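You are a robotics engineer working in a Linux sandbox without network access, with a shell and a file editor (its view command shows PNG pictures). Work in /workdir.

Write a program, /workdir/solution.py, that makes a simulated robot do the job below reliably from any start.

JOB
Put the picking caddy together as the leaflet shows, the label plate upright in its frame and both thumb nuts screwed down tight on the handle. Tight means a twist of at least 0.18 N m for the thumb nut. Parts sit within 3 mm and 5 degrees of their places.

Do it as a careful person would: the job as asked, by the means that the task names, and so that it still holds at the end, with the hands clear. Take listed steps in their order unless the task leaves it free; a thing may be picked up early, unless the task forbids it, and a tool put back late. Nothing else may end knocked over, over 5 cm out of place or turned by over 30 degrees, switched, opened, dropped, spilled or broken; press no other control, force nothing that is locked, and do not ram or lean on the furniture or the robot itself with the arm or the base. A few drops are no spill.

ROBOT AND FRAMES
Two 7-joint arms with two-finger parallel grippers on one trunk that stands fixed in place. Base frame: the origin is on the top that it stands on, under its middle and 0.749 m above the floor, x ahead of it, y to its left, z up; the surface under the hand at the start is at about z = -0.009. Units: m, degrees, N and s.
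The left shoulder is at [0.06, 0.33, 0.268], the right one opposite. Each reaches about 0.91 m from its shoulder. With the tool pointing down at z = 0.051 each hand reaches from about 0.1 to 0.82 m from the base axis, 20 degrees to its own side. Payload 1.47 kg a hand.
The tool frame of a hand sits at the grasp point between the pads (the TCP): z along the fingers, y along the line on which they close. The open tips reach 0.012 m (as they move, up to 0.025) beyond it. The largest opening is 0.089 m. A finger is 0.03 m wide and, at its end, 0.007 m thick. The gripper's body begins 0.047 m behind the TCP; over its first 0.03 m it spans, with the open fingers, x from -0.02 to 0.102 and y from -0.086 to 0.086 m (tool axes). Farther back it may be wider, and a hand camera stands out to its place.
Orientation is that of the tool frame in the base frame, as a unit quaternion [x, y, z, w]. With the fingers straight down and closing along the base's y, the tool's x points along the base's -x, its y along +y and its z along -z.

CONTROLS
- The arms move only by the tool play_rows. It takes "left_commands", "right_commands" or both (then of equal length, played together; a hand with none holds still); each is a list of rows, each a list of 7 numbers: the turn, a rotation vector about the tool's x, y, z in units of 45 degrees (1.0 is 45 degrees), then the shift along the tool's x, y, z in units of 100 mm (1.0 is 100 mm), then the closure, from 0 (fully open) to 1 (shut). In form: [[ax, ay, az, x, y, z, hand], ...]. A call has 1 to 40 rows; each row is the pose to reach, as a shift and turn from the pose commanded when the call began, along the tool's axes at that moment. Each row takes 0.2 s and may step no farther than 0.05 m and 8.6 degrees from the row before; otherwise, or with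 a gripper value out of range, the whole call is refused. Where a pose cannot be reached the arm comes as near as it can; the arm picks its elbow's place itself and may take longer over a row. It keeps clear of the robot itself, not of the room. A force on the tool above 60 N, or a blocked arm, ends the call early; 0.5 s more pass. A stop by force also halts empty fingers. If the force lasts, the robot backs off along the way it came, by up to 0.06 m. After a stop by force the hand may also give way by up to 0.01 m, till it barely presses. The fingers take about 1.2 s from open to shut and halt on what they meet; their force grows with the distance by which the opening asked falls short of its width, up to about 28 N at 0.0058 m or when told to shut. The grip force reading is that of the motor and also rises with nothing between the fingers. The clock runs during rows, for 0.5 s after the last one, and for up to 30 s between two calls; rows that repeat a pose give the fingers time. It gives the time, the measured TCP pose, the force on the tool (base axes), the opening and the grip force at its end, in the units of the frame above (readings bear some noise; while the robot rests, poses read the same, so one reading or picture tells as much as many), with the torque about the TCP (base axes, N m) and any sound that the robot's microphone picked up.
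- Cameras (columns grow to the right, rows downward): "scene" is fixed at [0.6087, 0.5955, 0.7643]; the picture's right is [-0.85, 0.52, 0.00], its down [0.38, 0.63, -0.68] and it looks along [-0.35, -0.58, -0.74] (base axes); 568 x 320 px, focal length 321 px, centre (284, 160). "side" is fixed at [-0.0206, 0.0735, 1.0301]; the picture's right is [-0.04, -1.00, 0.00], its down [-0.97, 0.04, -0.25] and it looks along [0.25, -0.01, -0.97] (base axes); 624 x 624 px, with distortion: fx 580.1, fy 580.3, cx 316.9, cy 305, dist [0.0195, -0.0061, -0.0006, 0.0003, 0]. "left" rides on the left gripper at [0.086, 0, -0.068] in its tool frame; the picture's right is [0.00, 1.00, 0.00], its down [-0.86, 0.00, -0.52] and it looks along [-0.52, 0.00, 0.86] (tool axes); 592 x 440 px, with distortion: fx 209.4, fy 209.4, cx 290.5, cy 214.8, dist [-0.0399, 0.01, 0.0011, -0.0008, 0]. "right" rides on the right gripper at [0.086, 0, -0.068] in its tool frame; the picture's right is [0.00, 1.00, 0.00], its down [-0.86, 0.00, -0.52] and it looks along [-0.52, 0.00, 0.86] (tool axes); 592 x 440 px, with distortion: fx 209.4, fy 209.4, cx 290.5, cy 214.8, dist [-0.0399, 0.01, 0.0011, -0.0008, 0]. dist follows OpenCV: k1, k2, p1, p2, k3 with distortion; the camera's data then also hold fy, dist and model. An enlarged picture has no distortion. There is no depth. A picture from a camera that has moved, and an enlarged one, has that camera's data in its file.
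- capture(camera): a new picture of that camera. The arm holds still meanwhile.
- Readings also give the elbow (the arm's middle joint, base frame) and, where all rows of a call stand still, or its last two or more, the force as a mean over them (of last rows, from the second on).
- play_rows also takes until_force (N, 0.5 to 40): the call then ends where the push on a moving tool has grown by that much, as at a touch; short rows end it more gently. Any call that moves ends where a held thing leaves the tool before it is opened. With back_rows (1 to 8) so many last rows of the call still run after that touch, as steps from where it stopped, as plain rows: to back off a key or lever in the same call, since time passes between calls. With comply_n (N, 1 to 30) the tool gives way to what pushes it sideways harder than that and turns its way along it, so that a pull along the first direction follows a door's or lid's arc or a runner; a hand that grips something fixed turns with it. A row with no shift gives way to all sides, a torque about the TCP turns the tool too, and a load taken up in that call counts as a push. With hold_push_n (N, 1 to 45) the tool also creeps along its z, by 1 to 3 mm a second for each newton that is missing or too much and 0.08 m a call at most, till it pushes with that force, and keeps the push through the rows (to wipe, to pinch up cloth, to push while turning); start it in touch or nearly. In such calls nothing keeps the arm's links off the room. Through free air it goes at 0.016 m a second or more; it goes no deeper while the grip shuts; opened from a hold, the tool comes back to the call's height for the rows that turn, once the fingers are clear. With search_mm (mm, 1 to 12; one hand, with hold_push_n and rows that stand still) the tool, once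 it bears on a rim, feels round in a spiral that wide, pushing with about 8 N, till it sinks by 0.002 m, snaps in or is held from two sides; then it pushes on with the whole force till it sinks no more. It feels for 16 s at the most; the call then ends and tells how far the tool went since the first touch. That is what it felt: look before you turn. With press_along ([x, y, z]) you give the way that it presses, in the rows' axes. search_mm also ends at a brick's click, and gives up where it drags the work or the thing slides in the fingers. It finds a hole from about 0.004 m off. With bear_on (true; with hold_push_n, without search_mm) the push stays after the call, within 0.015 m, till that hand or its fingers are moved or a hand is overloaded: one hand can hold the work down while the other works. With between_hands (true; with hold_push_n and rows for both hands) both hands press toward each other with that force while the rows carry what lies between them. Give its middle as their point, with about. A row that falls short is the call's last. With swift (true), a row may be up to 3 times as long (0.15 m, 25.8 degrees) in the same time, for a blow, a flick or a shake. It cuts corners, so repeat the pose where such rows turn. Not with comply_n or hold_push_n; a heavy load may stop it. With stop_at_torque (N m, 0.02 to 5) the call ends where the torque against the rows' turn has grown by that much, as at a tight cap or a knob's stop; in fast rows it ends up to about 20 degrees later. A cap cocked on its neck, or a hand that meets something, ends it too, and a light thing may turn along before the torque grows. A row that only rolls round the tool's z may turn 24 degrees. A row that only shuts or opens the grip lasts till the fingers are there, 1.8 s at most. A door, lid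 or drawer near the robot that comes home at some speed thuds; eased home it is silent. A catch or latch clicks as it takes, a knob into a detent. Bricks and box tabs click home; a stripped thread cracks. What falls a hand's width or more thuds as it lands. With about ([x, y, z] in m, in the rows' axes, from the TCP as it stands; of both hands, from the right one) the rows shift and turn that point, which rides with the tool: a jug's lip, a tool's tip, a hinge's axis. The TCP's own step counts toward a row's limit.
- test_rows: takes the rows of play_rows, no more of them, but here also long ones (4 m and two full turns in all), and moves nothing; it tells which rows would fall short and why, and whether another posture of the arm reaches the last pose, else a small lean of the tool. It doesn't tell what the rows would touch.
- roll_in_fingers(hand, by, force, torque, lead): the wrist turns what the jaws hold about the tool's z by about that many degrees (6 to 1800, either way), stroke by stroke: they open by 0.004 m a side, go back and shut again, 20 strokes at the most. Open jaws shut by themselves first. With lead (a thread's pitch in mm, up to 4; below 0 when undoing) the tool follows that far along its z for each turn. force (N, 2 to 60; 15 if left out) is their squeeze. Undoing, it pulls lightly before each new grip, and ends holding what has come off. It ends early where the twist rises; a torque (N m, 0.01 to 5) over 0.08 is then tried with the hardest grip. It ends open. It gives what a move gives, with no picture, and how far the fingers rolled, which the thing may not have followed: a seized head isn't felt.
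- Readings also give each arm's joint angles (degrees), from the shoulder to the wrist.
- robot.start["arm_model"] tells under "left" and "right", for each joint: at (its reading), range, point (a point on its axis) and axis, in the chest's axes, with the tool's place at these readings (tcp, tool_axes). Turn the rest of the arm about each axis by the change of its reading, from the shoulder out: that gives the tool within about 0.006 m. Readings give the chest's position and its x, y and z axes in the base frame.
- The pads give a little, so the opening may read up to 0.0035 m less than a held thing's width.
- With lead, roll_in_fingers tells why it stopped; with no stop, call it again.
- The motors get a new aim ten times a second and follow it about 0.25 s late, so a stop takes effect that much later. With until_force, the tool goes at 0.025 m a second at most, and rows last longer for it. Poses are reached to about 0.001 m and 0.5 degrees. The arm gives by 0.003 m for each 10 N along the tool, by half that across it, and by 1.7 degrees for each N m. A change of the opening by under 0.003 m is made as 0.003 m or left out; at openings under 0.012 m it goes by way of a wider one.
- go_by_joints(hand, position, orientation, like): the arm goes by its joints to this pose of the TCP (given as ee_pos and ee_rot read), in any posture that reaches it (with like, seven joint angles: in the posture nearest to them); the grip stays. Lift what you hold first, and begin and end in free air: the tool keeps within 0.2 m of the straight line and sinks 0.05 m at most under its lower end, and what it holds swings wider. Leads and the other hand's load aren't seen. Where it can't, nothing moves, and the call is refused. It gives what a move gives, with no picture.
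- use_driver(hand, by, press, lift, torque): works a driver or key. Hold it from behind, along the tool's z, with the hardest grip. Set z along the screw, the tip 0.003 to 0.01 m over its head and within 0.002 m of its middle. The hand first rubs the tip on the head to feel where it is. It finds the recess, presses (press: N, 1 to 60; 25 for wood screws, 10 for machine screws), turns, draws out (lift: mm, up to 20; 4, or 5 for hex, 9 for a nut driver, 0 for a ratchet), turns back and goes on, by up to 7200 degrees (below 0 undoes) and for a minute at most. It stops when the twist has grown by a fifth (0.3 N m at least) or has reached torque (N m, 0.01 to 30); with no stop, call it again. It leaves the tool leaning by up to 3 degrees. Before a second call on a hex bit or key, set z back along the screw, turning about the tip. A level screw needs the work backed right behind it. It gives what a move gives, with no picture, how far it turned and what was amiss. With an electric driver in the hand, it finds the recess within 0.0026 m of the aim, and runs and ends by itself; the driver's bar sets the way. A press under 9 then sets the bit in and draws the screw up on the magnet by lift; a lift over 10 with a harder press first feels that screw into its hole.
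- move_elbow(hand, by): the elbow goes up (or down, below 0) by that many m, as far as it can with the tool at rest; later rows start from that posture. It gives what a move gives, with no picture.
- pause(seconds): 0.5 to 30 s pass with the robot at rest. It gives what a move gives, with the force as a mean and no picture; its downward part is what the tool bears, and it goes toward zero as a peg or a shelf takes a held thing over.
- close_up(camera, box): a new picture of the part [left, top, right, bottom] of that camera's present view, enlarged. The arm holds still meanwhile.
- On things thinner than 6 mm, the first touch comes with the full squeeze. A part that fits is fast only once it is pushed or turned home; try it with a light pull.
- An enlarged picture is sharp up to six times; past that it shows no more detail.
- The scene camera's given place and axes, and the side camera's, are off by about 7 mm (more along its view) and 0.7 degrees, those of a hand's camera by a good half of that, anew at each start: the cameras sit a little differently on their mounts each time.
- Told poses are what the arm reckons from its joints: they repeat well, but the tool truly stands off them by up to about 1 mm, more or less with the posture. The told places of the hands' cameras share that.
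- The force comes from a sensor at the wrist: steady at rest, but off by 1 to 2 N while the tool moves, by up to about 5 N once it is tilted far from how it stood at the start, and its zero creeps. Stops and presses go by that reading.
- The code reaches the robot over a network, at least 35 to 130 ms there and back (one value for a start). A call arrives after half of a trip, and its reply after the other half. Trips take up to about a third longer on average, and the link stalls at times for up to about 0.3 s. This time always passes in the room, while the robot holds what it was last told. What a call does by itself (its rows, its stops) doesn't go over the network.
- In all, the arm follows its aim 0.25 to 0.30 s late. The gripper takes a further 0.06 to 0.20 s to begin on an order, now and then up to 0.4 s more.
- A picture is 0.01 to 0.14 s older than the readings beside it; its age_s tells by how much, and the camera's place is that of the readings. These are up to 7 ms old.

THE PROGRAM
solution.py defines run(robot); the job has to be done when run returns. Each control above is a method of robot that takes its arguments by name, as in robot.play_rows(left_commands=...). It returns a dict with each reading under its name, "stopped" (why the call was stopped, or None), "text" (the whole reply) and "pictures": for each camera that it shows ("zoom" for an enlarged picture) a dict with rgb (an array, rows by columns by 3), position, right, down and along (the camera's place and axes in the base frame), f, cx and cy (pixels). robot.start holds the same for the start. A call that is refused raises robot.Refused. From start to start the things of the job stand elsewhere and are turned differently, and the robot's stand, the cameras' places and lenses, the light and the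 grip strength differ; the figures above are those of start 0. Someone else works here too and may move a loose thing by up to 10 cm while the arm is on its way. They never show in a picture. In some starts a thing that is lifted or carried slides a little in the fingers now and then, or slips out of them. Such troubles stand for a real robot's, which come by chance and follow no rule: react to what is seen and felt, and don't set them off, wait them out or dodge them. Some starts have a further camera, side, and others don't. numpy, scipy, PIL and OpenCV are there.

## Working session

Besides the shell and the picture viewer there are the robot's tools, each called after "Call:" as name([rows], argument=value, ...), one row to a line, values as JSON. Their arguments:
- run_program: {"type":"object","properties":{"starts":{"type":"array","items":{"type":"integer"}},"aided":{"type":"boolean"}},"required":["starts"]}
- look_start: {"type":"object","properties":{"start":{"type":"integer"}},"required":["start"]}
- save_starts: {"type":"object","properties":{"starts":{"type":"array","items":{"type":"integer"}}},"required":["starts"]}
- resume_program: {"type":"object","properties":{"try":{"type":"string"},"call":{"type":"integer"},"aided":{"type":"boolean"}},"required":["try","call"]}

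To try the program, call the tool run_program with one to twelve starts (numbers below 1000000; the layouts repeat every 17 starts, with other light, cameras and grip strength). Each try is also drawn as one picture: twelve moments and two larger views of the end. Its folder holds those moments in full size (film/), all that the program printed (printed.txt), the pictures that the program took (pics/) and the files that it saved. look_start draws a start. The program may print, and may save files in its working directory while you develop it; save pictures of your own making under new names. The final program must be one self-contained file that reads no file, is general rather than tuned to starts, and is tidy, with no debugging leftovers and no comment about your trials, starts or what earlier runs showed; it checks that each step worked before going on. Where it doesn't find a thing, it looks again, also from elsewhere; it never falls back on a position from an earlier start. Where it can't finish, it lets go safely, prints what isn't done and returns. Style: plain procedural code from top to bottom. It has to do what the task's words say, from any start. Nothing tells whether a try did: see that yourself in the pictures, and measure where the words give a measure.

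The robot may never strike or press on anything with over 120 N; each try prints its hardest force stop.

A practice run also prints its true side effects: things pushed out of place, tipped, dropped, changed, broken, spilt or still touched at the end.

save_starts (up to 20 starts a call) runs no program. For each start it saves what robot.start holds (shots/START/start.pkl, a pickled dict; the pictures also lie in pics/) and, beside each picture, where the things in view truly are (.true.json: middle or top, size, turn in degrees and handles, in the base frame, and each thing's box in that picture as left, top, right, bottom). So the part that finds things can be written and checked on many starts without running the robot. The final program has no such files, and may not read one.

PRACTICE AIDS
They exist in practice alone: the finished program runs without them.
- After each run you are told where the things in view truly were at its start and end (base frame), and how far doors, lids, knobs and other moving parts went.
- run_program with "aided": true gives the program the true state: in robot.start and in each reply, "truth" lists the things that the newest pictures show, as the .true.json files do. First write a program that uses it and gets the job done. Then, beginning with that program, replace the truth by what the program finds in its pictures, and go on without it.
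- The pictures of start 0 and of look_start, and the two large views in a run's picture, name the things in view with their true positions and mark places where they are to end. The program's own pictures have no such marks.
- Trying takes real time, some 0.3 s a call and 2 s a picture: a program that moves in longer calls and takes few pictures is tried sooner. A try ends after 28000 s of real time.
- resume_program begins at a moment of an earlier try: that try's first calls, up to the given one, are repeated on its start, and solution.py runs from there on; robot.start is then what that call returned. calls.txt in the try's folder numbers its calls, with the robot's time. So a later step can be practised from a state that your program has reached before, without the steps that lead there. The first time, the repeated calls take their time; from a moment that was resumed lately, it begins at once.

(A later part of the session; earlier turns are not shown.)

```bash
cd /workdir && cp final.py solution.py && sed -n 420,830p final.py
```

```text
    tracks = []
    for i, view in enumerate(views):
        marks = cv2.goodFeaturesToTrack(images[i], 150, 0.05, 10, mask=masks[i], blockSize=7)[:, 0]
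        rays = dome_rays(marks.astype(float))
        guess = view.pose[:3, 3] + rays * view.pose[2, 3] / np.maximum(-rays[:, 2:], 0.4)
        track = np.full((len(marks), len(views), 2), np.nan)
        for j, other in enumerate(views):
            ray = unit(guess - other.pose[:3, 3])
            start = (500 + 460 * ray[:, :2] / (1 - ray[:, 2:])).astype(np.float32)
            found, ok, _ = cv2.calcOpticalFlowPyrLK(images[i], images[j], marks, start, winSize=(13, 13),
                                                    maxLevel=2, flags=cv2.OPTFLOW_USE_INITIAL_FLOW)
            for k in np.flatnonzero(ok[:, 0] & sample(masks[j], found) & (np.abs(found - 500).max(1) < 490)):
                patches = [cv2.getRectSubPix(images[n], (15, 15), spot) for n, spot in ((i, marks[k]), (j, found[k]))]
                if cv2.matchTemplate(*patches, cv2.TM_CCOEFF_NORMED)[0, 0] > 0.85:
                    track[k, j] = found[k]
        tracks.append(track)
    tracks = np.concatenate(tracks)
    tracks = tracks[np.isfinite(tracks[..., 0]).sum(1) >= 3]
    axes = np.array([view.pose[:3, :3] for view in views])
    return np.einsum("mvi,vij->mvj", dome_rays(np.nan_to_num(tracks)), axes), np.isfinite(tracks[..., 0])


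def calibrate(views):
    """The correction to a hand camera's place that makes its views agree."""
    rays, seen = common_marks(views)
    poses = np.array([view.pose for view in views])
    prior = np.r_[leeway(5, 5, 8, 0.6, 0.6, 0.6), np.tile(leeway(0.2, 0.2, 0.2, 0.02, 0.02, 0.02), len(views))]

    def intersect(errors):
        errors = errors[:6] + errors[6:].reshape(-1, 6)
        eyes = poses[:, :3, 3] + np.einsum("vij,vj->vi", poses[:, :3, :3], errors[:, :3])
        axes = poses[:, :3, :3] @ Rotation.from_rotvec(errors[:, 3:]).as_matrix()
        sight = np.einsum("vij,mvj->mvi", axes, rays) * seen[..., None]
        spread = np.eye(3) * (seen.sum(1) + 1e-9)[:, None, None] - sight.transpose(0, 2, 1) @ sight
        pull = seen @ eyes - (sight * (sight * eyes).sum(-1, keepdims=True)).sum(1)
        marks = np.linalg.solve(spread, pull[..., None]).transpose(0, 2, 1)
        return marks[:, 0], (unit(marks - eyes) - sight) * seen[..., None] * views[0].focal[0]

    errors = np.zeros(len(prior))
    for limit in (8, 3, 1.2, 0.7):
        good = np.linalg.norm(intersect(errors)[1], axis=-1).max(1) < limit
        rays, seen = rays[good], seen[good]
        errors = least_squares(lambda e: np.r_[2 * intersect(e)[1][seen].ravel(), e / prior], errors,
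                               x_scale=prior, loss="soft_l1", max_nfev=6).x
    return nudged(np.eye(4), errors[:6])


# ---------------------------------------------------------------- finding things

def likeness(colour, rgb):
    """How well pixels go with the name of a colour, from 0 to 1."""
    r, g, b = np.moveaxis(rgb + 4, -1, 0)
    most = np.maximum(np.maximum(r, g), b)
    grey = np.minimum(np.minimum(r, g), b) / most
    first, second = {"green": (g / r - 1.2, g / b - 1.0), "dark": (grey - 0.5 - most / 800, 1 - most / 165),
                     "light": (grey - 0.62, most / 80 - 1), "yellow": (0.25 - np.abs(g / r - 0.93), 0.7 - grey),
                     "orange": (0.8 - g / r, 0.6 - grey)}[colour]
    return np.clip(0.5 + 5 * np.minimum(first, second), 0, 1)


def traits(image, colour):
    """For each pixel the direction of its edge (as a doubled angle) and its likeness to a colour."""
    dx, dy = np.gradient(image, axis=(0, 1))
    xx, xy, yy = (np.einsum("ijk,ijk->ij", a, b) for a, b in ((dx, dx), (dx, dy), (dy, dy)))
    size = xx + yy + (3 + 0.05 * image[..., 1]) ** 2
    return np.dstack([(xx - yy) / size, 2 * xy / size, likeness(colour, image)])


def plan_view(views, grid, colour):
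    """The traits that the views agree on in a level plane."""
    total, weights = 0, 0.3
    for view in views:
        steep = -unit(grid[::4, ::4] - view.pose[:3, 3])[..., 2]
        weight = in_sight(view, grid[::4, ::4], STAND, 4 * MM) * np.clip(2.5 * steep - 1.2, 0, 1)
        if weight.any():
            weight = cv2.resize(weight, grid.shape[1::-1])[..., None]
            total = total + weight * traits(sample(view.image, project(view, grid)), colour)
            weights = weights + weight
    return cv2.GaussianBlur((0 * grid + total / weights).astype(np.float32), (0, 0), 0.8)


def colour_share(shape, pose, views, boxes):
    """How well the views show a shape's colour at its spots and, where they face them, not at its blanks."""
    def colours(view, points):
        return sample(view.image, project(view, points))[in_sight(view, points, boxes)]

    spots = np.concatenate([colours(view, placed(pose, shape.spots)) for view in views])
    blanks = np.zeros((0, 3))
    for view in views if len(shape.blanks) else ():
        points = outline(view, shape.blanks, pose, boxes, facing=0.8)[1]
        blanks = np.vstack([blanks, colours(view, points)]) if len(points) else blanks
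    good, bad = (likeness(shape.colour, found).sum() / (len(found) + 1) for found in (spots, blanks))
    return good * min(1.5 * (1 - bad), 1)


def find(shape, views, low, high, table, boxes, count):
    """The best poses of a shape between two corners of the table, clear of the boxes."""
    cell, level = 2 * MM, table + shape.foot + shape.level
    edges = shape.edges[(np.abs(shape.edges[:, 2] - shape.level) < 2 * MM) & (np.abs(shape.edges[:, 5]) < 0.1)]
    rim = int(np.hypot(*shape.edges[:, :2].T).max() / cell) + 2
    axes = [np.arange(a - rim * cell, b + rim * cell, cell) for a, b in zip(low, high)]
    grid = np.stack(np.meshgrid(*axes, [level], indexing="ij"), -1)[:, :, 0]
    plan = plan_view(views, grid, shape.colour)
    scores = np.full(np.array(plan.shape[:2]) - 2 * rim, -9.0)
    yaws = np.zeros_like(scores)
    for yaw in np.arange(0, shape.period, 130 / rim):
        pattern = np.zeros((2 * rim + 1, 2 * rim + 1, 3), np.float32)
        (i, j), (k, m) = (np.round(placed(turn(z=yaw), points)[:, :2] / cell + rim).astype(int).T
                          for points in (edges[:, :3], shape.spots))
        x, y, _ = placed(turn(z=yaw), edges[:, 3:6]).T
        np.add.at(pattern, (i, j), np.c_[y * y - x * x, -2 * x * y, 0 * x] / len(i))
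        np.add.at(pattern, (k, m, 2), 0.3 / len(k))
        score = cv2.matchTemplate(plan, pattern, cv2.TM_CCORR)
        yaws[score > scores] = yaw
        scores = np.maximum(scores, score)
    peaks, found = [], []
    for _ in range(count + 12):
        i, j = np.unravel_index(np.argmax(scores), scores.shape)
        cv2.circle(scores, (int(j), int(i)), 10, -9, -1)
        peaks.append(shift(*grid[i + rim, j + rim, :2], table + shape.foot) @ turn(z=yaws[i, j]))
    for peak in [peak for peak in peaks if clearance(moved(peak, shape.boxes), boxes) > 0][:count + 3]:
        pose, support = fit(shape.edges, peak, views, leeway(8, 8, 4, 0, 0, 5), boxes, (8, 5, 3, 1.5, 0.8))
        share = colour_share(shape, pose, views, boxes)
        if support > 0.3 and share > 0.35 and clearance(moved(pose, shape.boxes), boxes) > 2 * MM:
            found.append((support * share, pose))
    best = []
    for _, pose in sorted(found, key=lambda entry: -entry[0]):
        if all(apart(pose, other)[0] > 20 * MM for other in best):
            best.append(pose)
    return best[:count]


def clues(view, shape, boxes):
    """An enlarged picture's traits, with wide patches of the colour toned down, and how deep the sight is free."""
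    pixels = np.stack(np.meshgrid(*(np.arange(1.5, size, 4) for size in view.rgb.shape[1::-1])), -1)
    points = placed(view.pose, np.insert((pixels - view.centre) / view.focal, 2, 1, -1))
    depth = free_sight(view, points.reshape(-1, 3), boxes, 2 * MM).reshape(points.shape[:2]).astype(np.float32)
    layers = traits(view.image, shape.colour)
    width = int(5 * shape.edges[:, 0].max() * view.focal[0] / view.pose[2, 3])
    layers[..., 2] *= 1.2 - 0.8 * cv2.blur(layers[..., 2], (width, width))
    return layers, cv2.resize(depth, view.rgb.shape[1::-1], interpolation=cv2.INTER_NEAREST)


def rate(shape, poses, views, layers):
    """Score many poses of a shape by the edges and the colour that the views have there."""
    edges = shape.edges[::len(shape.edges) // 45]
    spots = np.c_[shape.spots, np.tile(np.r_[X, Z, -Z, 0], (len(shape.spots), 1))]
    samples = np.vstack([edges, spots]).T.astype(np.float32)
    total = count = 0
    for view, layer in zip(views, layers):
        local = (inv(view.pose) @ poses)[:, :3].astype(np.float32).swapaxes(0, 1)
        x, y, z = local[..., :3] @ samples[:3] + local[..., 3:]
        dx, dy, dz = local[..., :3] @ samples[3:6]
        z = np.maximum(z, 1 * MM)
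        dx, dy = dx - x * dz / z, dy - y * dz / z
        length = np.sqrt(dx * dx + dy * dy + 0.01)
        dx, dy = dx / length, dy / length
        eye = -(local[..., :3] * local[..., 3:]).sum(0)
        facing = np.maximum(*(eye @ face - (samples[:3] * face).sum(0) for face in (samples[6:9], samples[9:12]))) > 0
        u, v = (offset * float(view.focal[0]) / z + float(centre)
                for offset, centre in zip((x - samples[12] * dy, y + samples[12] * dx), view.centre))
        cosine, sine, colour, depth = cv2.split(cv2.remap(layer, u, v, cv2.INTER_NEAREST))
        value = cosine * (dx * dx - dy * dy) - 2 * sine * dx * dy
        value[:, len(edges):] = colour[:, len(edges):]
        seen = facing & (z < depth + 4 * MM)
        total, count = total + value * seen, count + seen.astype(np.float32)
    edge, colour = (total[:, part].sum(1) / (count[:, part] + 0.15 * len(views)).sum(1)
                    for part in (slice(len(edges)), slice(len(edges), None)))
    return (edge + 0.1) * (colour + 0.2)


def middle(shape):
    return shift(*(shape.edges[:, :3].min(0) + shape.edges[:, :3].max(0)) / 2)


def scatter(places, turns):
    poses = np.tile(np.eye(4), (len(places), 1, 1))
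    poses[:, :3, 3], poses[:, :3, :3] = places, turns.as_matrix()
    return poses


def plausibility(shape, pose, boxes, taken):
    """From 1 for a pose that rests on something to 0 for one that floats, is sunk in or is a like thing's."""
    centre = middle(shape)
    if any(apart(pose @ centre, other @ centre)[0] < 10 * MM for other in taken):
        return 0
    return np.clip(1.25 - abs(clearance(moved(pose, shape.boxes), boxes)) / (16 * MM), 0, 1)


def find_fallen(shape, views, point, spread, boxes, taken):
    """Likely poses of a shape that lies any way round near a point on the table: many guesses, improved by chance."""
    chance, centre, count = np.random.default_rng(0), middle(shape), 90000
    hull = placed(inv(centre), shape.edges[::5, :3]).T
    strides = 8 * MM / np.r_[1, 1, 1, np.sqrt((hull ** 2).sum(0) - hull ** 2).max(1)]

    def lowest(poses):
        return (poses[:, 2, :3] @ hull).min(1) + poses[:, 2, 3] - point[2]

    angles = chance.uniform(0, 360, (count, 3))
    angles[:count // 2, 1:] = chance.choice([(90, 0), (90, 0), (0, 0), (180, 0)], count // 2)
    places = point + chance.uniform(-spread, spread, (count, 3))
    poses = scatter(places, Rotation.from_euler("ZXY", angles, degrees=True))
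    poses[:, 2, 3] += 0.08 * chance.random(count) ** 4 - lowest(poses)
    found = [clues(view, shape, boxes) for view in views]
    for blur, kept, rounds in ((4, 20000, 12), (3, 5000, 40), (1.5, 1200, 80)):
        layers = [np.dstack([cv2.GaussianBlur(layer, (0, 0), blur) * np.float32([blur, blur, 2]) / 2, depth])
                  for layer, depth in found]
        scores = np.concatenate([rate(shape, part @ inv(centre), views, layers) for part in np.array_split(poses, 10)])
        for pose in taken:
            scores[np.linalg.norm((poses - pose @ centre)[:, :3, 3], axis=1) < 10 * MM] = 0
        best = np.argsort(-scores)[:kept]
        poses, scores = poses[best], scores[best]
        for _ in range(rounds):
            steps = chance.normal(0, strides, (kept, 6)) * (chance.random((kept, 6)) < 0.5)
            steps *= chance.uniform(0.1, blur / 3, (kept, 1))
            others = poses @ scatter(steps[:, :3], Rotation.from_rotvec(steps[:, 3:]))
            others[:, 2, 3] -= np.minimum(lowest(others), 0)
            ratings = rate(shape, others @ inv(centre), views, layers)
            poses[ratings > scores] = others[ratings > scores]
            scores = np.maximum(scores, ratings)
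    likely = []
    while scores.any() and len(likely) < 20:
        pose = poses[np.argmax(scores)]
        cosines = np.abs((poses * pose)[:, :3, :3].sum(1))
        alike = (cosines[:, 2] if shape.period < 90 else cosines.min(1)) > 0.95
        scores[alike & (np.linalg.norm((poses - pose)[:, :3, 3], axis=1) < 8 * MM)] = 0
        neighbours = sum(apart(pose, other)[0] < 0.06 for other in likely)
        if neighbours < 5 and plausibility(shape, pose @ inv(centre), boxes, taken) > 0.4:
            likely.append(pose)
    return [pose @ inv(centre) for pose in likely]


def ranked(shape, poses, views, boxes, taken):
    """Fit some poses freely. Gives their merits and the fitted poses, best first."""
    results, freedom = [], leeway(5, 5, 5, 8, 8, 8)
    for start in poses:
        pose, support = fit(shape.edges, start, views, freedom, boxes, (4, 3, 2, 1.2, 1), middle(shape))
        shown = np.mean([len(outline(view, shape.edges, pose, boxes)[0]) for view in views]) / len(shape.edges)
        merit = support * colour_share(shape, pose, views, boxes) * min(shown / 0.4, 1)
        results.append((merit * plausibility(shape, pose, boxes, taken), pose))
    return sorted(results, key=lambda result: -result[0])


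def chamfer_support(shape, pose, views, boxes):
    """How well the views show the cut corners that mark a plate's lower edge."""
    slanted = shape.edges[np.abs(np.abs(shape.edges[:, 5]) - 0.707) < 0.01]
    poses = [fit(shape.edges, pose, [view], leeway(1, 1, 1), boxes, (1, 0.7, 0.4))[0] for view in views]
    return np.mean([fit(slanted, own, [view], leeway(), boxes, (0.4,))[1] for own, view in zip(poses, views)])


# ---------------------------------------------------------------- moving the arms

def tool(job, hand):
    """The measured pose of a hand."""
    pose = shift(*job.reading[hand + "_ee_pos"])
    pose[:3, :3] = Rotation.from_quat(job.reading[hand + "_ee_rot"]).as_matrix()
    return pose


def as_rows(job, hand, poses):
    """Rows for a path, with turns that run on past half a circle."""
    rows, angles = [], np.zeros(3)
    for pose in poses:
        step = inv(job.aim[hand]) @ pose
        angles = min(twist(step), twist(step) - 360 * unit(twist(step)), key=lambda way: np.linalg.norm(way - angles))
        rows.append(np.r_[angles / 45, step[:3, 3] * 10, 1 - job.opening[hand] / WIDEST].tolist())
    return {hand + "_commands": rows}


def subdivide(start, path, stride):
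    """Cut a path into rows that the robot takes."""
    poses = []
    for end in path:
        distance, angle = apart(start, end)
        count = int(max(distance / stride, angle / 7.5)) + 1
        for part in np.arange(1, count + 1) / count:
            poses.append(shift(*(end - start)[:3, 3] * part) @ start @ turn(*twist(inv(start) @ end) * part))
        start = end
    return poses


def take_reading(job, reading):
    """Keep a reading, and track the thing that is held."""
    job.reading, thing = reading, job.held
    if thing:
        thing.pose = tool(job, thing.hand) @ inv(thing.grasp.pose)
        if reading[thing.hand + "_width"] < max(0.3 * thing.grasp.width, thing.grasp.width - 8 * MM):
            job.held, thing.hand, thing.lost = None, None, True
            raise Setback("it slipped out of the fingers")


def play(job, hand, poses, **options):
    """Play poses as rows and keep track of the commanded pose. Gives the reason for a stop, or None."""
    for first in range(0, len(poses), 38):
        rows = poses[first:first + 38]
        reading = job.reading = job.robot.play_rows(**as_rows(job, hand, rows), **options)
        error = inv(rows[-1]) @ tool(job, hand)
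        distance, angle = apart(error, np.eye(4))
        near = not reading["stopped"] and distance < 2 * MM and apart(job.aim[hand], rows[-1])[0] < 0.1
        job.aim[hand] = (rows[-1] @ shift(*error[:3, 3] * (0.4 if near else 1))
                         @ turn(*twist(error) * (0.3 if angle < 1 else 1)))
        take_reading(job, reading)
        if reading["stopped"] or distance > 15 * MM or angle > 4:
            return reading["stopped"] or "the arm fell short"
    return None


def try_path(job, hand, path, stride=0.035, **options):
    """Go along a path. Gives the reason for a stop, or None."""
    job.trail[hand] += [job.aim[hand]] + path[:-1]
    return play(job, hand, subdivide(job.aim[hand], path, stride) + [path[-1]], **options)


def follow(job, hand, path, stride=0.035, **options):
    """Go along a path that should be free."""
    stop = try_path(job, hand, path, stride, **options)
    if stop:
        raise Setback(stop)


def grip(job, hand, opening):
    job.opening[hand] = opening
    play(job, hand, [job.aim[hand]] * 4)


def raise_elbow(job, hand):
    """Bring the elbow back up where it has swung to the side, so that the arm stays over the things."""
    wrist = placed(job.aim[hand], [0, 0, -0.25])[:2] - SHOULDER[hand]
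    elbow = job.reading[hand + "_elbow"][:2] - SHOULDER[hand]
    if abs(unit(wrist) @ [elbow[1], -elbow[0]]) > 0.08:
        reading = job.reading = job.robot.move_elbow(hand=hand, by=0.3)
        job.aim[hand] = tool(job, hand)
        take_reading(job, reading)


def to_polar(hand, pose):
    """Radius and bearing from the shoulder, height, spin against the bearing, and lean."""
    x, y = pose[:2, 3] - SHOULDER[hand]
    axis = np.cross([0, 0, -1], pose[:3, 2])
    lean = unit(axis) * np.degrees(np.arctan2(np.linalg.norm(axis), -pose[2, 2]))
    bearing = np.degrees(np.arctan2(y, x))
    spin = (heading(turn(*-lean) @ pose @ DOWN) - bearing) % 360
    return np.array([np.hypot(x, y), bearing, pose[2, 3], spin, lean[0], lean[1]])


def from_polar(hand, polar):
    radius, bearing, height, spin, *lean = polar
    x, y = SHOULDER[hand] + radius * turn(z=bearing)[:2, 0]
    return shift(x, y, height) @ turn(*lean) @ turn(z=spin + bearing) @ DOWN


def arc(hand, start, end, via=()):
    """A path round the shoulder, by way of some points, on which the wrist stays within its range."""
    stops = np.linspace(to_polar(hand, start), to_polar(hand, end), len(via) + 2)
    for stop, point in zip(stops[1:], via):
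        stop[:2] = to_polar(hand, shift(*point) @ DOWN)[:2]
    path = []
    for a, step in zip(stops, np.diff(stops, axis=0)):
        count = int(max(abs(step[1]) / 20, abs(step[1] + step[3]) / 50, np.hypot(*step[4:]) / 30)) + 1
        path += [from_polar(hand, a + step * k / count) for k in range(1, count + 1)]
    return path


def parked(hand):
    return from_polar(hand, [0.38, 70 * SIDE[hand], 0.32, 180, 0, 0])


# ---------------------------------------------------------------- planning the ways

def raised(pose, height):
    return shift(z=height) @ pose


def obstacles(job, *ignored):
    things = [thing for thing in job.things if not thing.lost and all(thing is not other for other in ignored)]
    return job.fixtures + [part for thing in things for part in moved(thing.pose, thing.shape.boxes)]


def hand_now(job, hand):
    return moved(tool(job, hand), hand_boxes(job.reading[hand + "_width"]))


def surroundings(job, hand, *ignored):
    """The obstacles and the other hand."""
    return obstacles(job, *ignored) + hand_now(job, OTHER[hand])


def clearance(boxes, others, enough=0.05):
    """The gap that two sets of boxes leave at least."""
    (a, half_a), (b, half_b) = (map(np.array, zip(*group)) for group in (boxes, others))
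    between = (a[:, None] - b)[..., :3, 3]
    spans = [np.einsum("nij,nj->ni", np.abs(pose[:, :3, :3]), half) for pose, half in ((a, half_a), (b, half_b))]
    i, j = np.nonzero((np.abs(between) - spans[0][:, None] - spans[1]).max(-1) < enough)
    axes_a, axes_b = a[i, :3, :3], b[j, :3, :3]
    across = np.cross(axes_a[..., None], axes_b[..., None, :], axis=1).reshape(-1, 3, 9)
    axes = unit(np.concatenate([axes_a, axes_b, across + 1e-9], -1).swapaxes(1, 2))
    gaps = (np.abs(axes @ between[i, j, :, None]) - np.abs(axes @ axes_a) @ half_a[i, :, None]
            - np.abs(axes @ axes_b) @ half_b[j, :, None])
    return gaps.max(1).min(initial=enough)


def detours(job, hand, start, end):
    """Lists of points by which to carry a thing round the open tub rather than across it, best first."""
    x, y, _ = placed(inv(job.tub.pose), end[:3, 3])
    around = placed(job.tub.pose, [(0.125, y, 0), (0.125, 0.17, 0), (x, 0.17, 0), (-0.125, 0.17, 0),
                                   (-0.125, y, 0), (-0.125, -0.17, 0), (x, -0.17, 0), (0.125, -0.17, 0)])
    options = [around[np.array([k + 3 * way, k + way, k])[-count:] % 8]
               for k, (way, count) in product((0, 2, 4, 6), [(1, 1), (1, 2), (-1, 2), (1, 3), (-1, 3)])]

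    def cost(via):
        stops = np.array([pose[:3, 3] for pose in [start] + arc(hand, start, end, via)])
```

```bash
cd /workdir && sed -n 830,1230p final.py
```

```text
        stops = np.array([pose[:3, 3] for pose in [start] + arc(hand, start, end, via)])
        points = np.linspace(stops[:-1], stops[1:], 20, axis=1).reshape(-1, 3)
        over_tub = np.all(np.abs(placed(inv(job.tub.pose), points)[:, :2]) < [0.1, 0.14], 1)
        return np.hypot(*np.diff(points[:, :2], axis=0).T) @ (1 + 5 * over_tub + 3 * (points[:, 0] < 0.2))[1:]

    direct = cost(())
    return [via for via in sorted(options, key=cost)[:2] if cost(via) < direct - 0.05]


def gap_along(path, boxes, room, enough):
    return min(clearance(moved(pose, boxes), room, enough) for pose in [path[0]] + subdivide(path[0], path[1:], 0.015))


def climb(hand, pose, height, boxes, room):
    """Two poses by which a hand rises: straight at first, then away from the columns and the end of its reach."""
    away = min((pose[:2, 3] - column for column in SHOULDER.values()), key=np.linalg.norm)
    inward, rise = SHOULDER[hand] - pose[:2, 3], max(height - pose[2, 3], 0)
    aside = (unit(away) * max(0.18 - np.linalg.norm(away), 0)
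             + unit(inward) * max(np.linalg.norm(inward) + 0.46 * height - 0.76, 0))
    top = shift(*aside, rise) @ pose
    bends = [raised(pose, lift) for lift in np.arange(15 * MM, rise, 15 * MM) if aside.any()]
    clear = (bend for bend in bends if gap_along([bend, top], boxes, room, 6 * MM) > 5 * MM)
    return [next(clear, raised(pose, rise)), top]


def routes(job, hand, start, end, body, load, room, vias=()):
    """Paths up, round the shoulder and down on which a hand's body and its load stay clear of the room."""
    tight = []
    for via, height in product([*vias, ()], (0.13, 0.17, 0.21, 0.27, 0.37)):
        up, down = (climb(hand, pose, job.table + height, body + load, room) for pose in (start, end))
        across = arc(hand, up[1], down[1], via)
        gap = gap_along(up[1:] + across, body + load, room, 12 * MM)
        if gap > 1 * MM and gap_along([end] + down, body, room, 1 * MM) > 0:
            stops = [start] + up + across + [down[0], end]
            path = [b for a, b in zip(stops, stops[1:-1]) if not np.allclose(a, b, atol=1e-4)] + [end]
            if gap < 12 * MM:
                tight.insert(0, path)
            else:
                yield path
    yield from tight


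def in_reach(job, hand, path, by_any_way=False):
    try:
        text = job.robot.test_rows(**as_rows(job, hand, path))["text"]
    except job.robot.Refused:
        return False
    return "every row is in reach" in text or by_any_way and "no clear posture" not in text


def load_of(job, hand):
    """The boxes of what a hand holds, in its own frame."""
    return moved(inv(job.held.grasp.pose), job.held.shape.boxes) if job.held and job.held.hand == hand else []


def way_to(job, hand, end):
    """A free path for a hand that its arm can follow, or None."""
    load = load_of(job, hand)
    vias = detours(job, hand, job.aim[hand], end) if load and job.held.kind not in ("partition", "handle") else []
    paths = routes(job, hand, job.aim[hand], end, hand_boxes(job.reading[hand + "_width"]), load,
                   surroundings(job, hand, load and job.held), vias)
    return next((path for path in paths if in_reach(job, hand, path)), None)


def back_off(job, hand):
    """Move a hand out of a tight spot step by step: to where it has the most room, then back the way it came."""
    load = load_of(job, hand)
    boxes, room = hand_boxes(job.reading[hand + "_width"]) + load, surroundings(job, hand, load and job.held)
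    near = [shift(*step) @ job.aim[hand] for step in product((0, -0.03, 0.03), (0, -0.03, 0.03), (0.03, 0.005))]
    near.sort(key=lambda pose: -clearance(moved(pose, boxes), room))
    for poses in [near] + [[pose] for pose in job.trail[hand][:-15:-1]]:
        least = min(clearance(moved(job.aim[hand], boxes), room), 2 * MM) - 1 * MM
        for pose in poses:
            if gap_along([job.aim[hand], pose], boxes, room, 2 * MM) > least and in_reach(job, hand, [pose]):
                play(job, hand, subdivide(job.aim[hand], [pose], 0.02), until_force=10)
                yield pose
                break


def travel(job, hand, end):
    """Go to a pose by a free way, and feel the way down among the things."""
    path = way_to(job, hand, end) or next(filter(None, (way_to(job, hand, end) for _ in back_off(job, hand))), None)
    if path is None:
        raise Setback("there is no free way")
    if end[2, 3] < job.table + 0.125 and len(path) > 1:
        follow(job, hand, path[:-1])
        follow(job, hand, [end], until_force=10)
    else:
        follow(job, hand, path)


def park(job, hand):
    if hand not in job.parked:
        travel(job, hand, parked(hand))
        raise_elbow(job, hand)
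        job.parked.add(hand)


def raise_hands(job):
    """Take the hands up from where they start, turn their wrists toward the middle of their range, and park them."""
    job.aim = {hand: tool(job, hand) for hand in HANDS}
    for hand in HANDS:
        up = raised(job.aim[hand], max(0.32 - job.aim[hand][2, 3], 0))
        follow(job, hand, [up, up @ turn(z=job.reading[hand + "_joint angles"][6] * SIDE[hand] / 3)])
        park(job, hand)


def take_turn(job, hand, opening):
    """Clear the way for an empty hand, and set its fingers at a height from which they can rise freely."""
    if not job.held:
        park(job, OTHER[hand])
    job.parked.discard(hand)
    if job.opening[hand] != opening:
        body, room = hand_boxes(job.opening[hand]), obstacles(job)
        for height in job.table + np.array([0.13, 0.21, 0.31]):
            bend, top = climb(hand, job.aim[hand], height, body, room)
            if gap_along([top, raised(top, 0.15)], hand_boxes(opening), room, 6 * MM) > 5 * MM:
                break
        if job.aim[hand][2, 3] < height - 10 * MM:
            follow(job, hand, [bend, top])
        grip(job, hand, opening)
    raise_elbow(job, hand)


def strain(hand, pose):
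    """How awkward a pose is for an arm."""
    points = placed(pose, [(0, 0, -0.25), (0, 0, 0), MOUNT[:3, 3]])
    radius, bearing, _, spin = to_polar(hand, pose @ shift(z=-0.25))[:4]
    crowding = 0.22 - np.hypot(*(points[:, :2] - SHOULDER[OTHER[hand]]).T).min()
    return ((max(0.27 - radius, radius - 0.6, 0) / 0.055) ** 2 + (max(crowding, 0) / 0.04) ** 2
            + ((spin - 180) / 135) ** 6 + (max(abs(bearing - 20 * SIDE[hand]) - 90, 0) / 10) ** 3)


# ---------------------------------------------------------------- choosing grasps

def grasps(shape):
    """Tool poses that hold a shape, in its frame. A pitched finger's leading corner goes as deep as the bite."""
    for place, yaw, pitch in product(shape.holds, (0, 180), (0, 8, -8, 18, -18, 30, -30, 42, -42, 52, -52)):
        if pitch == 0 or place.bite > 10 * MM:
            corner = 15 * MM * np.sign(pitch)
            pose = (place.anchor @ turn(z=yaw) @ shift(corner * min(abs(pitch) / 45 - 1, 0), 0, place.bite)
                    @ turn(y=pitch) @ shift(corner, 0, -tip_reach(place.width)))
            yield altered(place, pose=pose, cost=place.cost + abs(pitch) / 8)


def poised(thing, grasp, gap=20 * MM):
    """The tool pose from which the fingers go straight into a grasp."""
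    return thing.pose @ grasp.pose @ shift(z=-grasp.bite - gap)


def cramp(pose, opening, room):
    """A cost for the lack of room round a hand."""
    gap = clearance(moved(pose, hand_boxes(opening)), room, 5 * MM)
    return (5 * MM - gap) / (2 * MM) if gap > 1 * MM else np.inf


def repeats(thing, pose):
    """How often a tool pose has been tried for a thing."""
    return sum(np.allclose(pose, other, atol=0.02) for other in thing.tried)


def pick_options(job, thing):
    """The costs, hands and grasps with which a thing can be taken or is held."""
    options = [(0.0, thing.hand, thing.grasp)] if thing.hand else []
    for hand in [hand for hand in HANDS if hand != thing.hand and thing.measured]:
        room = surroundings(job, hand, thing) if thing.hand else obstacles(job, thing)
        for grasp in grasps(thing.shape):
            pose = thing.pose @ grasp.pose
            cost = grasp.cost + strain(hand, pose) + 0.3 * (hand in job.parked) + 3 * (1 + pose[2, 2]) ** 2
            cost += sum(2 * (grasp.anchor is other.anchor) + 4 * np.allclose(grasp.pose, other.pose, atol=0.01)
                        for other in thing.missed)
            if pose[2, 2] < 0.2 and cost < 20:
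                options.append((cost + cramp(pose, grasp.opening, room), hand, grasp))
    return sorted((option for option in options if option[0] < 20), key=lambda option: option[:2])


def turned(thing, pose):
    """The poses in which a thing looks the same."""
    return [pose @ turn(z=yaw) for yaw in range(0, 360, thing.shape.period)]


def setting_costs(hand, grasp, goals, room):
    """The costs and poses of those goals at which a hand can set a thing."""
    costs = [(strain(hand, goal @ grasp.pose), goal) for goal in goals if (goal @ grasp.pose)[2, 2] < -0.6]
    return [(cost + cramp(goal @ grasp.pose, grasp.opening, room), goal) for cost, goal in costs if cost < 15]


def seating_costs(job, thing, seat, hand, grasp, room):
    """The same for its seat. That needs a grasp from the top, and for a nut one along its axis."""
    from_top = grasp.pose[2, 2] < (-0.999 if thing.kind == "nut" else -0.7)
    return setting_costs(hand, grasp, turned(thing, job.tub.pose @ seat) if from_top else [], room)


def standing(job, room):
    """The obstacles other than the table."""
    return [(centre, half) for centre, half in room if centre[2, 3] > job.table - 0.02]


def free_places(job, thing, room):
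    """The costs and poses of places on the table, between the arms, to set a thing down; a fallen nut any way up."""
    def crowding(pose):
        gap = clearance(moved(pose, thing.shape.boxes), standing(job, room), 0.08)
        return apart(pose, thing.pose)[0] + 1.5 * abs(pose[1, 3]) - 3 * gap + 10 * max(40 * MM - gap, 0) / MM

    poses = sorted((shift(x, y, job.table) @ turn(z=yaw) for x in np.arange(0.26, 0.5, 0.04)
                    for y in np.arange(-0.48, 0.5, 0.04) for yaw in range(0, thing.shape.period, 90)), key=crowding)[:2]
    places = [(0, pose) for pose in poses]
    if thing.kind == "nut" and thing.pose[2, 2] < 0.8:
        places.append((17, poses[0] @ shift(z=16 * MM) @ DOWN))
        for yaw in range(0, 360, 45):
            pose = poses[0] @ turn(z=yaw) @ shift(z=13.4 * MM) @ turn(y=90) @ turn(z=22.5) @ inv(middle(thing.shape))
            retakes = [cost for grasp in grasps(thing.shape)
                       if grasp.pose[2, 2] < -0.6 and (pose @ grasp.pose)[2, 2] < -0.75
                       for hand in HANDS for cost, _ in setting_costs(hand, grasp, [pose], room)]
            places.append((7 + min(retakes + [8]), pose))
    return places


def meeting_costs(job, hand, grasp, onward, room):
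    """The costs and poses at which a hand can hold a thing out for the other to take with one of the onward grasps."""
    body = moved(grasp.pose, hand_boxes(grasp.opening))
    roomy = ((cost, other) for cost, other in onward if cramp(other.pose, other.opening, body) < 1)
    cost, second = next(roomy, (0, None))
    options = []
    for y, yaw, lean in product((-0.2, 0, 0.2), (-35, 0, 35), (0, -40)) if second else ():
        a, b = grasp.pose[:3, 2], second.pose[:3, 2]
        pose, between = np.eye(4), a + b - 0.01 * grasp.pose[:3, 0]
        pose[:3, :3] = Rotation.align_vectors([SIDE[hand] * Y, -Z], [b - a, between])[0].as_matrix()
        pose = shift(0.36, y, 0.21) @ turn(z=yaw) @ turn(y=lean) @ pose @ shift(*-grasp.anchor[:3, 3])
        over_tub = max(0.22 - abs(y - job.tub.pose[1, 3]), 0) / 0.1
        options.append((cost + over_tub + (abs(yaw) - lean) / 70 + strain(OTHER[hand], pose @ second.pose)
                        + cramp(pose @ second.pose, second.opening, room) + strain(hand, pose @ grasp.pose)
                        + cramp(pose @ grasp.pose, grasp.opening, room), pose))
    return [(cost, pose, second) for cost, pose in sorted(options, key=lambda option: option[0])[:4]]


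def carry_options(job, thing, seat):
    """The ways to get a thing on: to its seat, to a better place on the table, or to the other hand."""
    room, options, onward = obstacles(job, thing), [], {}
    for hand in HANDS:
        costs = [(grasp.cost + min([cost for cost, _ in seating_costs(job, thing, seat, hand, grasp, room)] + [9]),
                  grasp) for grasp in grasps(thing.shape)]
        onward[hand] = sorted(costs, key=lambda option: option[0])[:60]
    least = min(onward[hand][0][0] for hand in HANDS)
    places = [] if thing.shape.foot else free_places(job, thing, room)
    for cost, hand, grasp in pick_options(job, thing)[:50]:
        ends = [("table", extra + later + least + 5, goal, None) for later, place in places
                for extra, goal in setting_costs(hand, grasp, turned(thing, place), room)]
        if thing.measured:
            ends += [("seat", *end, None) for end in seating_costs(job, thing, seat, hand, grasp, room)]
        if thing.kind != "nut":
            ends += [("hand", extra + 10, *rest)
                     for extra, *rest in meeting_costs(job, hand, grasp, onward[OTHER[hand]], room)]
        for purpose, extra, goal, second in ends:
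            extra += repeats(thing, goal @ grasp.pose) * (1 if purpose == "seat" else 5)
            options.append(SimpleNamespace(cost=cost + extra, hand=hand, grasp=grasp, goal=goal,
                                           purpose=purpose, second=second))
    return sorted((option for option in options if option.cost < 45), key=lambda option: option.cost)


def plan_carry(job, thing, seat):
    """The best of the ways to get a thing on that the arm can follow, or None."""
    ways, room = {}, obstacles(job, thing)
    for plan in carry_options(job, thing, seat)[:400]:
        hand, grasp = plan.hand, plan.grasp
        start, key = thing.pose @ grasp.pose, (hand, id(grasp))
        if key not in ways and hand != thing.hand:
            take_turn(job, hand, grasp.opening)
            way = way_to(job, hand, poised(thing, grasp))
            ways[key] = way + [start] if way and in_reach(job, hand, way + [start]) else None
        if ways.get(key, []) is not None:
            load = moved(inv(grasp.pose), thing.shape.boxes)
            onward = islice(routes(job, hand, start, plan.goal @ grasp.pose, hand_boxes(grasp.width), load, room), 3)
            if thing.hand == OTHER[hand] or any(in_reach(job, hand, ways.get(key, []) + path) for path in onward):
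                thing.tried.append(plan.goal @ grasp.pose)
                return plan
    return None


# ---------------------------------------------------------------- choosing a way to push

def hemmed_in(thing, pose, around):
    """How hard it is to get at a thing that lies in a pose."""
    above = shift(*(pose @ middle(thing.shape))[:3, 3]) @ DOWN
    return (min(strain(hand, above @ turn(z=yaw)) for hand, yaw in product(HANDS, (0, 90, 180, 270)))
            + (30 * MM - clearance(moved(pose, thing.shape.boxes), around, 30 * MM)) / (8 * MM))


def push_steps(job, thing):
    """The costs and shifts along the table that nothing bars."""
    around, boxes = standing(job, obstacles(job, thing)), thing.shape.boxes
    least = min(clearance(moved(thing.pose, boxes), around), 0) - 1.5 * MM
    for angle, distance in product(range(0, 360, 15), (0.03, 0.06, 0.1)):
        step = shift(*distance * turn(z=angle)[:2, 0])
        if gap_along([thing.pose, step @ thing.pose], boxes, around, 1 * MM) > least:
            yield hemmed_in(thing, step @ thing.pose, around) + 10 * distance, step


def push_starts(job, thing, step):
    """The costs and poses of shut fingers just behind a thing or on top of a lying plate, and whether on top."""
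    way, centre = unit(step[:3, 3]), (thing.pose @ middle(thing.shape))[:3, 3]
    spokes = centre - placed(thing.pose, thing.shape.edges[:, :3])
    x, y, z = centre - way * ((spokes[np.abs(spokes @ np.cross(way, Z)) < 20 * MM] @ way).max() + 5 * MM)
    ahead = turn(z=np.degrees(np.arctan2(way[1], way[0])))
    back, top = shift(x, y, max(z - 12 * MM, job.table)) @ ahead, shift(*centre + 2 * MM * Z) @ ahead
    for spin, lean, rake in product((0, 90, 180, 270), (0, 20, -20, 35, -35, 50, -50), (0, 15, -15, -35)):
        attitude = turn(y=rake) @ turn(x=lean) @ turn(z=spin) @ DOWN
        corners = placed(attitude, list(product((-15 * MM, 15 * MM), (-6.5 * MM, 6.5 * MM), [tip_reach(0)])))
        lowest = corners[corners[:, 2] < corners[:, 2].min() + 1 * MM].mean(0)
        cost = (abs(lean) + abs(rake)) / 15 + (spin % 180 == 0)
        yield cost, back @ shift(-corners[:, 0].max(), *-lowest[1:]) @ attitude, False
        if thing.shape.foot and abs(thing.pose[2, 1]) > 0.85 and cost < 2.5:
            yield cost + 3, top @ shift(*-lowest) @ attitude, True


def behind(pose):
    return raised(pose, 5 * MM) @ shift(z=-25 * MM)


def plan_push(job, thing):
    """A hand, the poses between which it can push a thing into the open, and whether from on top; or None."""
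    room, body, options = standing(job, obstacles(job, thing)), hand_boxes(0), []
    for outcome, step in push_steps(job, thing):
        for hand, (cost, pose, on_top) in product(HANDS, push_starts(job, thing, step)):
            cost += max(strain(hand, pose), strain(hand, step @ pose)) + 5 * repeats(thing, pose)
            if cost < 15:
                options.append((outcome + cost + cramp(pose, 0, room), hand, pose, step @ pose, on_top))
    options = (option for option in sorted(options, key=lambda option: option[0])
               if option[0] < 45 and gap_along(option[2:4], body, room, 2 * MM) > 1 * MM)
    for _, hand, start, end, on_top in islice(options, 300):
        take_turn(job, hand, 0)
        way = in_reach(job, hand, [start], by_any_way=True) and way_to(job, hand, behind(start))
        if way and in_reach(job, hand, way + [raised(start, 5 * MM), raised(start, -3 * MM), end, behind(end)]):
            thing.tried.append(start)
            return hand, start, end, on_top
    return None


# ---------------------------------------------------------------- looking

def snapshot(job, hand, part=None):
    if part is None:
        picture = job.robot.capture(camera=hand)["pictures"][hand]
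    else:
        picture = job.robot.close_up(camera=hand, box=part)["pictures"]["zoom"]
    return make_view(picture, tool(job, hand), job.reading[hand + "_width"], job.correction[hand])


def close_views(job, hand, points, width=200):
    """Enlarged pictures, each of so many pixels of the hand camera's view, that cover the points."""
    lens, pose, views = job.lens[hand], tool(job, hand), []
    points = placed(lens.tool @ inv(pose), points)
    pixels = project(lens, points[in_sight(lens, points)])
    size, full = np.array([width, width * 3 // 4]), np.array(lens.rgb.shape[1::-1])
    while len(pixels) > 3 and len(views) < 4:
        centres = np.vstack([pixels, pixels.mean(0)])
        covered = pixels[max(np.all(np.abs(pixels[:, None] - centres) < 0.45 * size, -1).T, key=sum)]
        corner = np.clip((covered.min(0) + covered.max(0) - size) / 2, 0, full - size).astype(int)
        views.append(snapshot(job, hand, np.r_[corner, corner + size].tolist()))
        pixels = pixels[np.any((pixels < corner) | (pixels > corner + size), 1)]
    return views


def camera_over(x, y, z, yaw, pitch):
    """The tool pose that brings a hand camera to a place."""
    return shift(x, y, z) @ turn(z=yaw) @ DOWN @ turn(y=pitch) @ shift(*-MOUNT[:3, 3])


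def survey(job, hand, height):
    """Pictures of a hand's side of the table from high up, with the camera turned many ways."""
    take_turn(job, hand, WIDEST)
    views = []
    for x, y, yaw, pitch in [(0.25, 0.62, 200, 10), (0.33, 0.50, 110, 15), (0.38, 0.42, 50, 15),
                             (0.42, 0.36, 180, 20), (0.40, 0.28, 290, 20), (0.32, 0.16, 270, 25),
                             (0.27, 0.12, 200, 0), (0.30, 0.07, 120, 20), (0.33, 0.05, 20, 15)]:
        path = way_to(job, hand, camera_over(x, y * SIDE[hand], height, yaw * SIDE[hand], pitch))
        if path:
            follow(job, hand, path)
            views.append(snapshot(job, hand))
    return views


def find_things(job, views):
    """List the things of the job. Those that the views don't show are marked as lost."""
    job.things, middle = [], np.zeros(2)
    for kind, count, low, high in [("tub", 1, (0.12, -0.5), (0.5, 0.5)), ("leaflet", 1, (0.1, -0.5), (0.5, 0.5)),
                                   ("divider", 4, (-0.1, 0.13), (0.2, 0.48)), ("label", 1, (-0.18, 0.14), (0.1, 0.4)),
                                   ("partition", 1, (-0.05, -0.42), (0.25, -0.15)),
                                   ("handle", 1, (-0.35, -0.58), (0.42, 0.3)), ("nut", 2, (-0.35, -0.58), (0.42, 0.3))]:
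        poses = find(SHAPES[kind], views, middle + low, middle + high, job.table, obstacles(job), count)
        for k in range(count):
            pose = poses[k] if k < len(poses) else shift(*middle + np.add(low, high) / 2)
            job.things.append(SimpleNamespace(
                kind=kind, shape=SHAPES[kind], pose=pose, rested=pose, lost=k >= len(poses),
                hand=None, seated=False, tight=False, measured=True, tried=[], missed=[]))
        middle = job.things[0].pose[:2, 3]
    job.tub = job.things[0]
    if job.tub.pose[0, 0] < 0:
        job.tub.pose = job.tub.pose @ turn(z=180)
```

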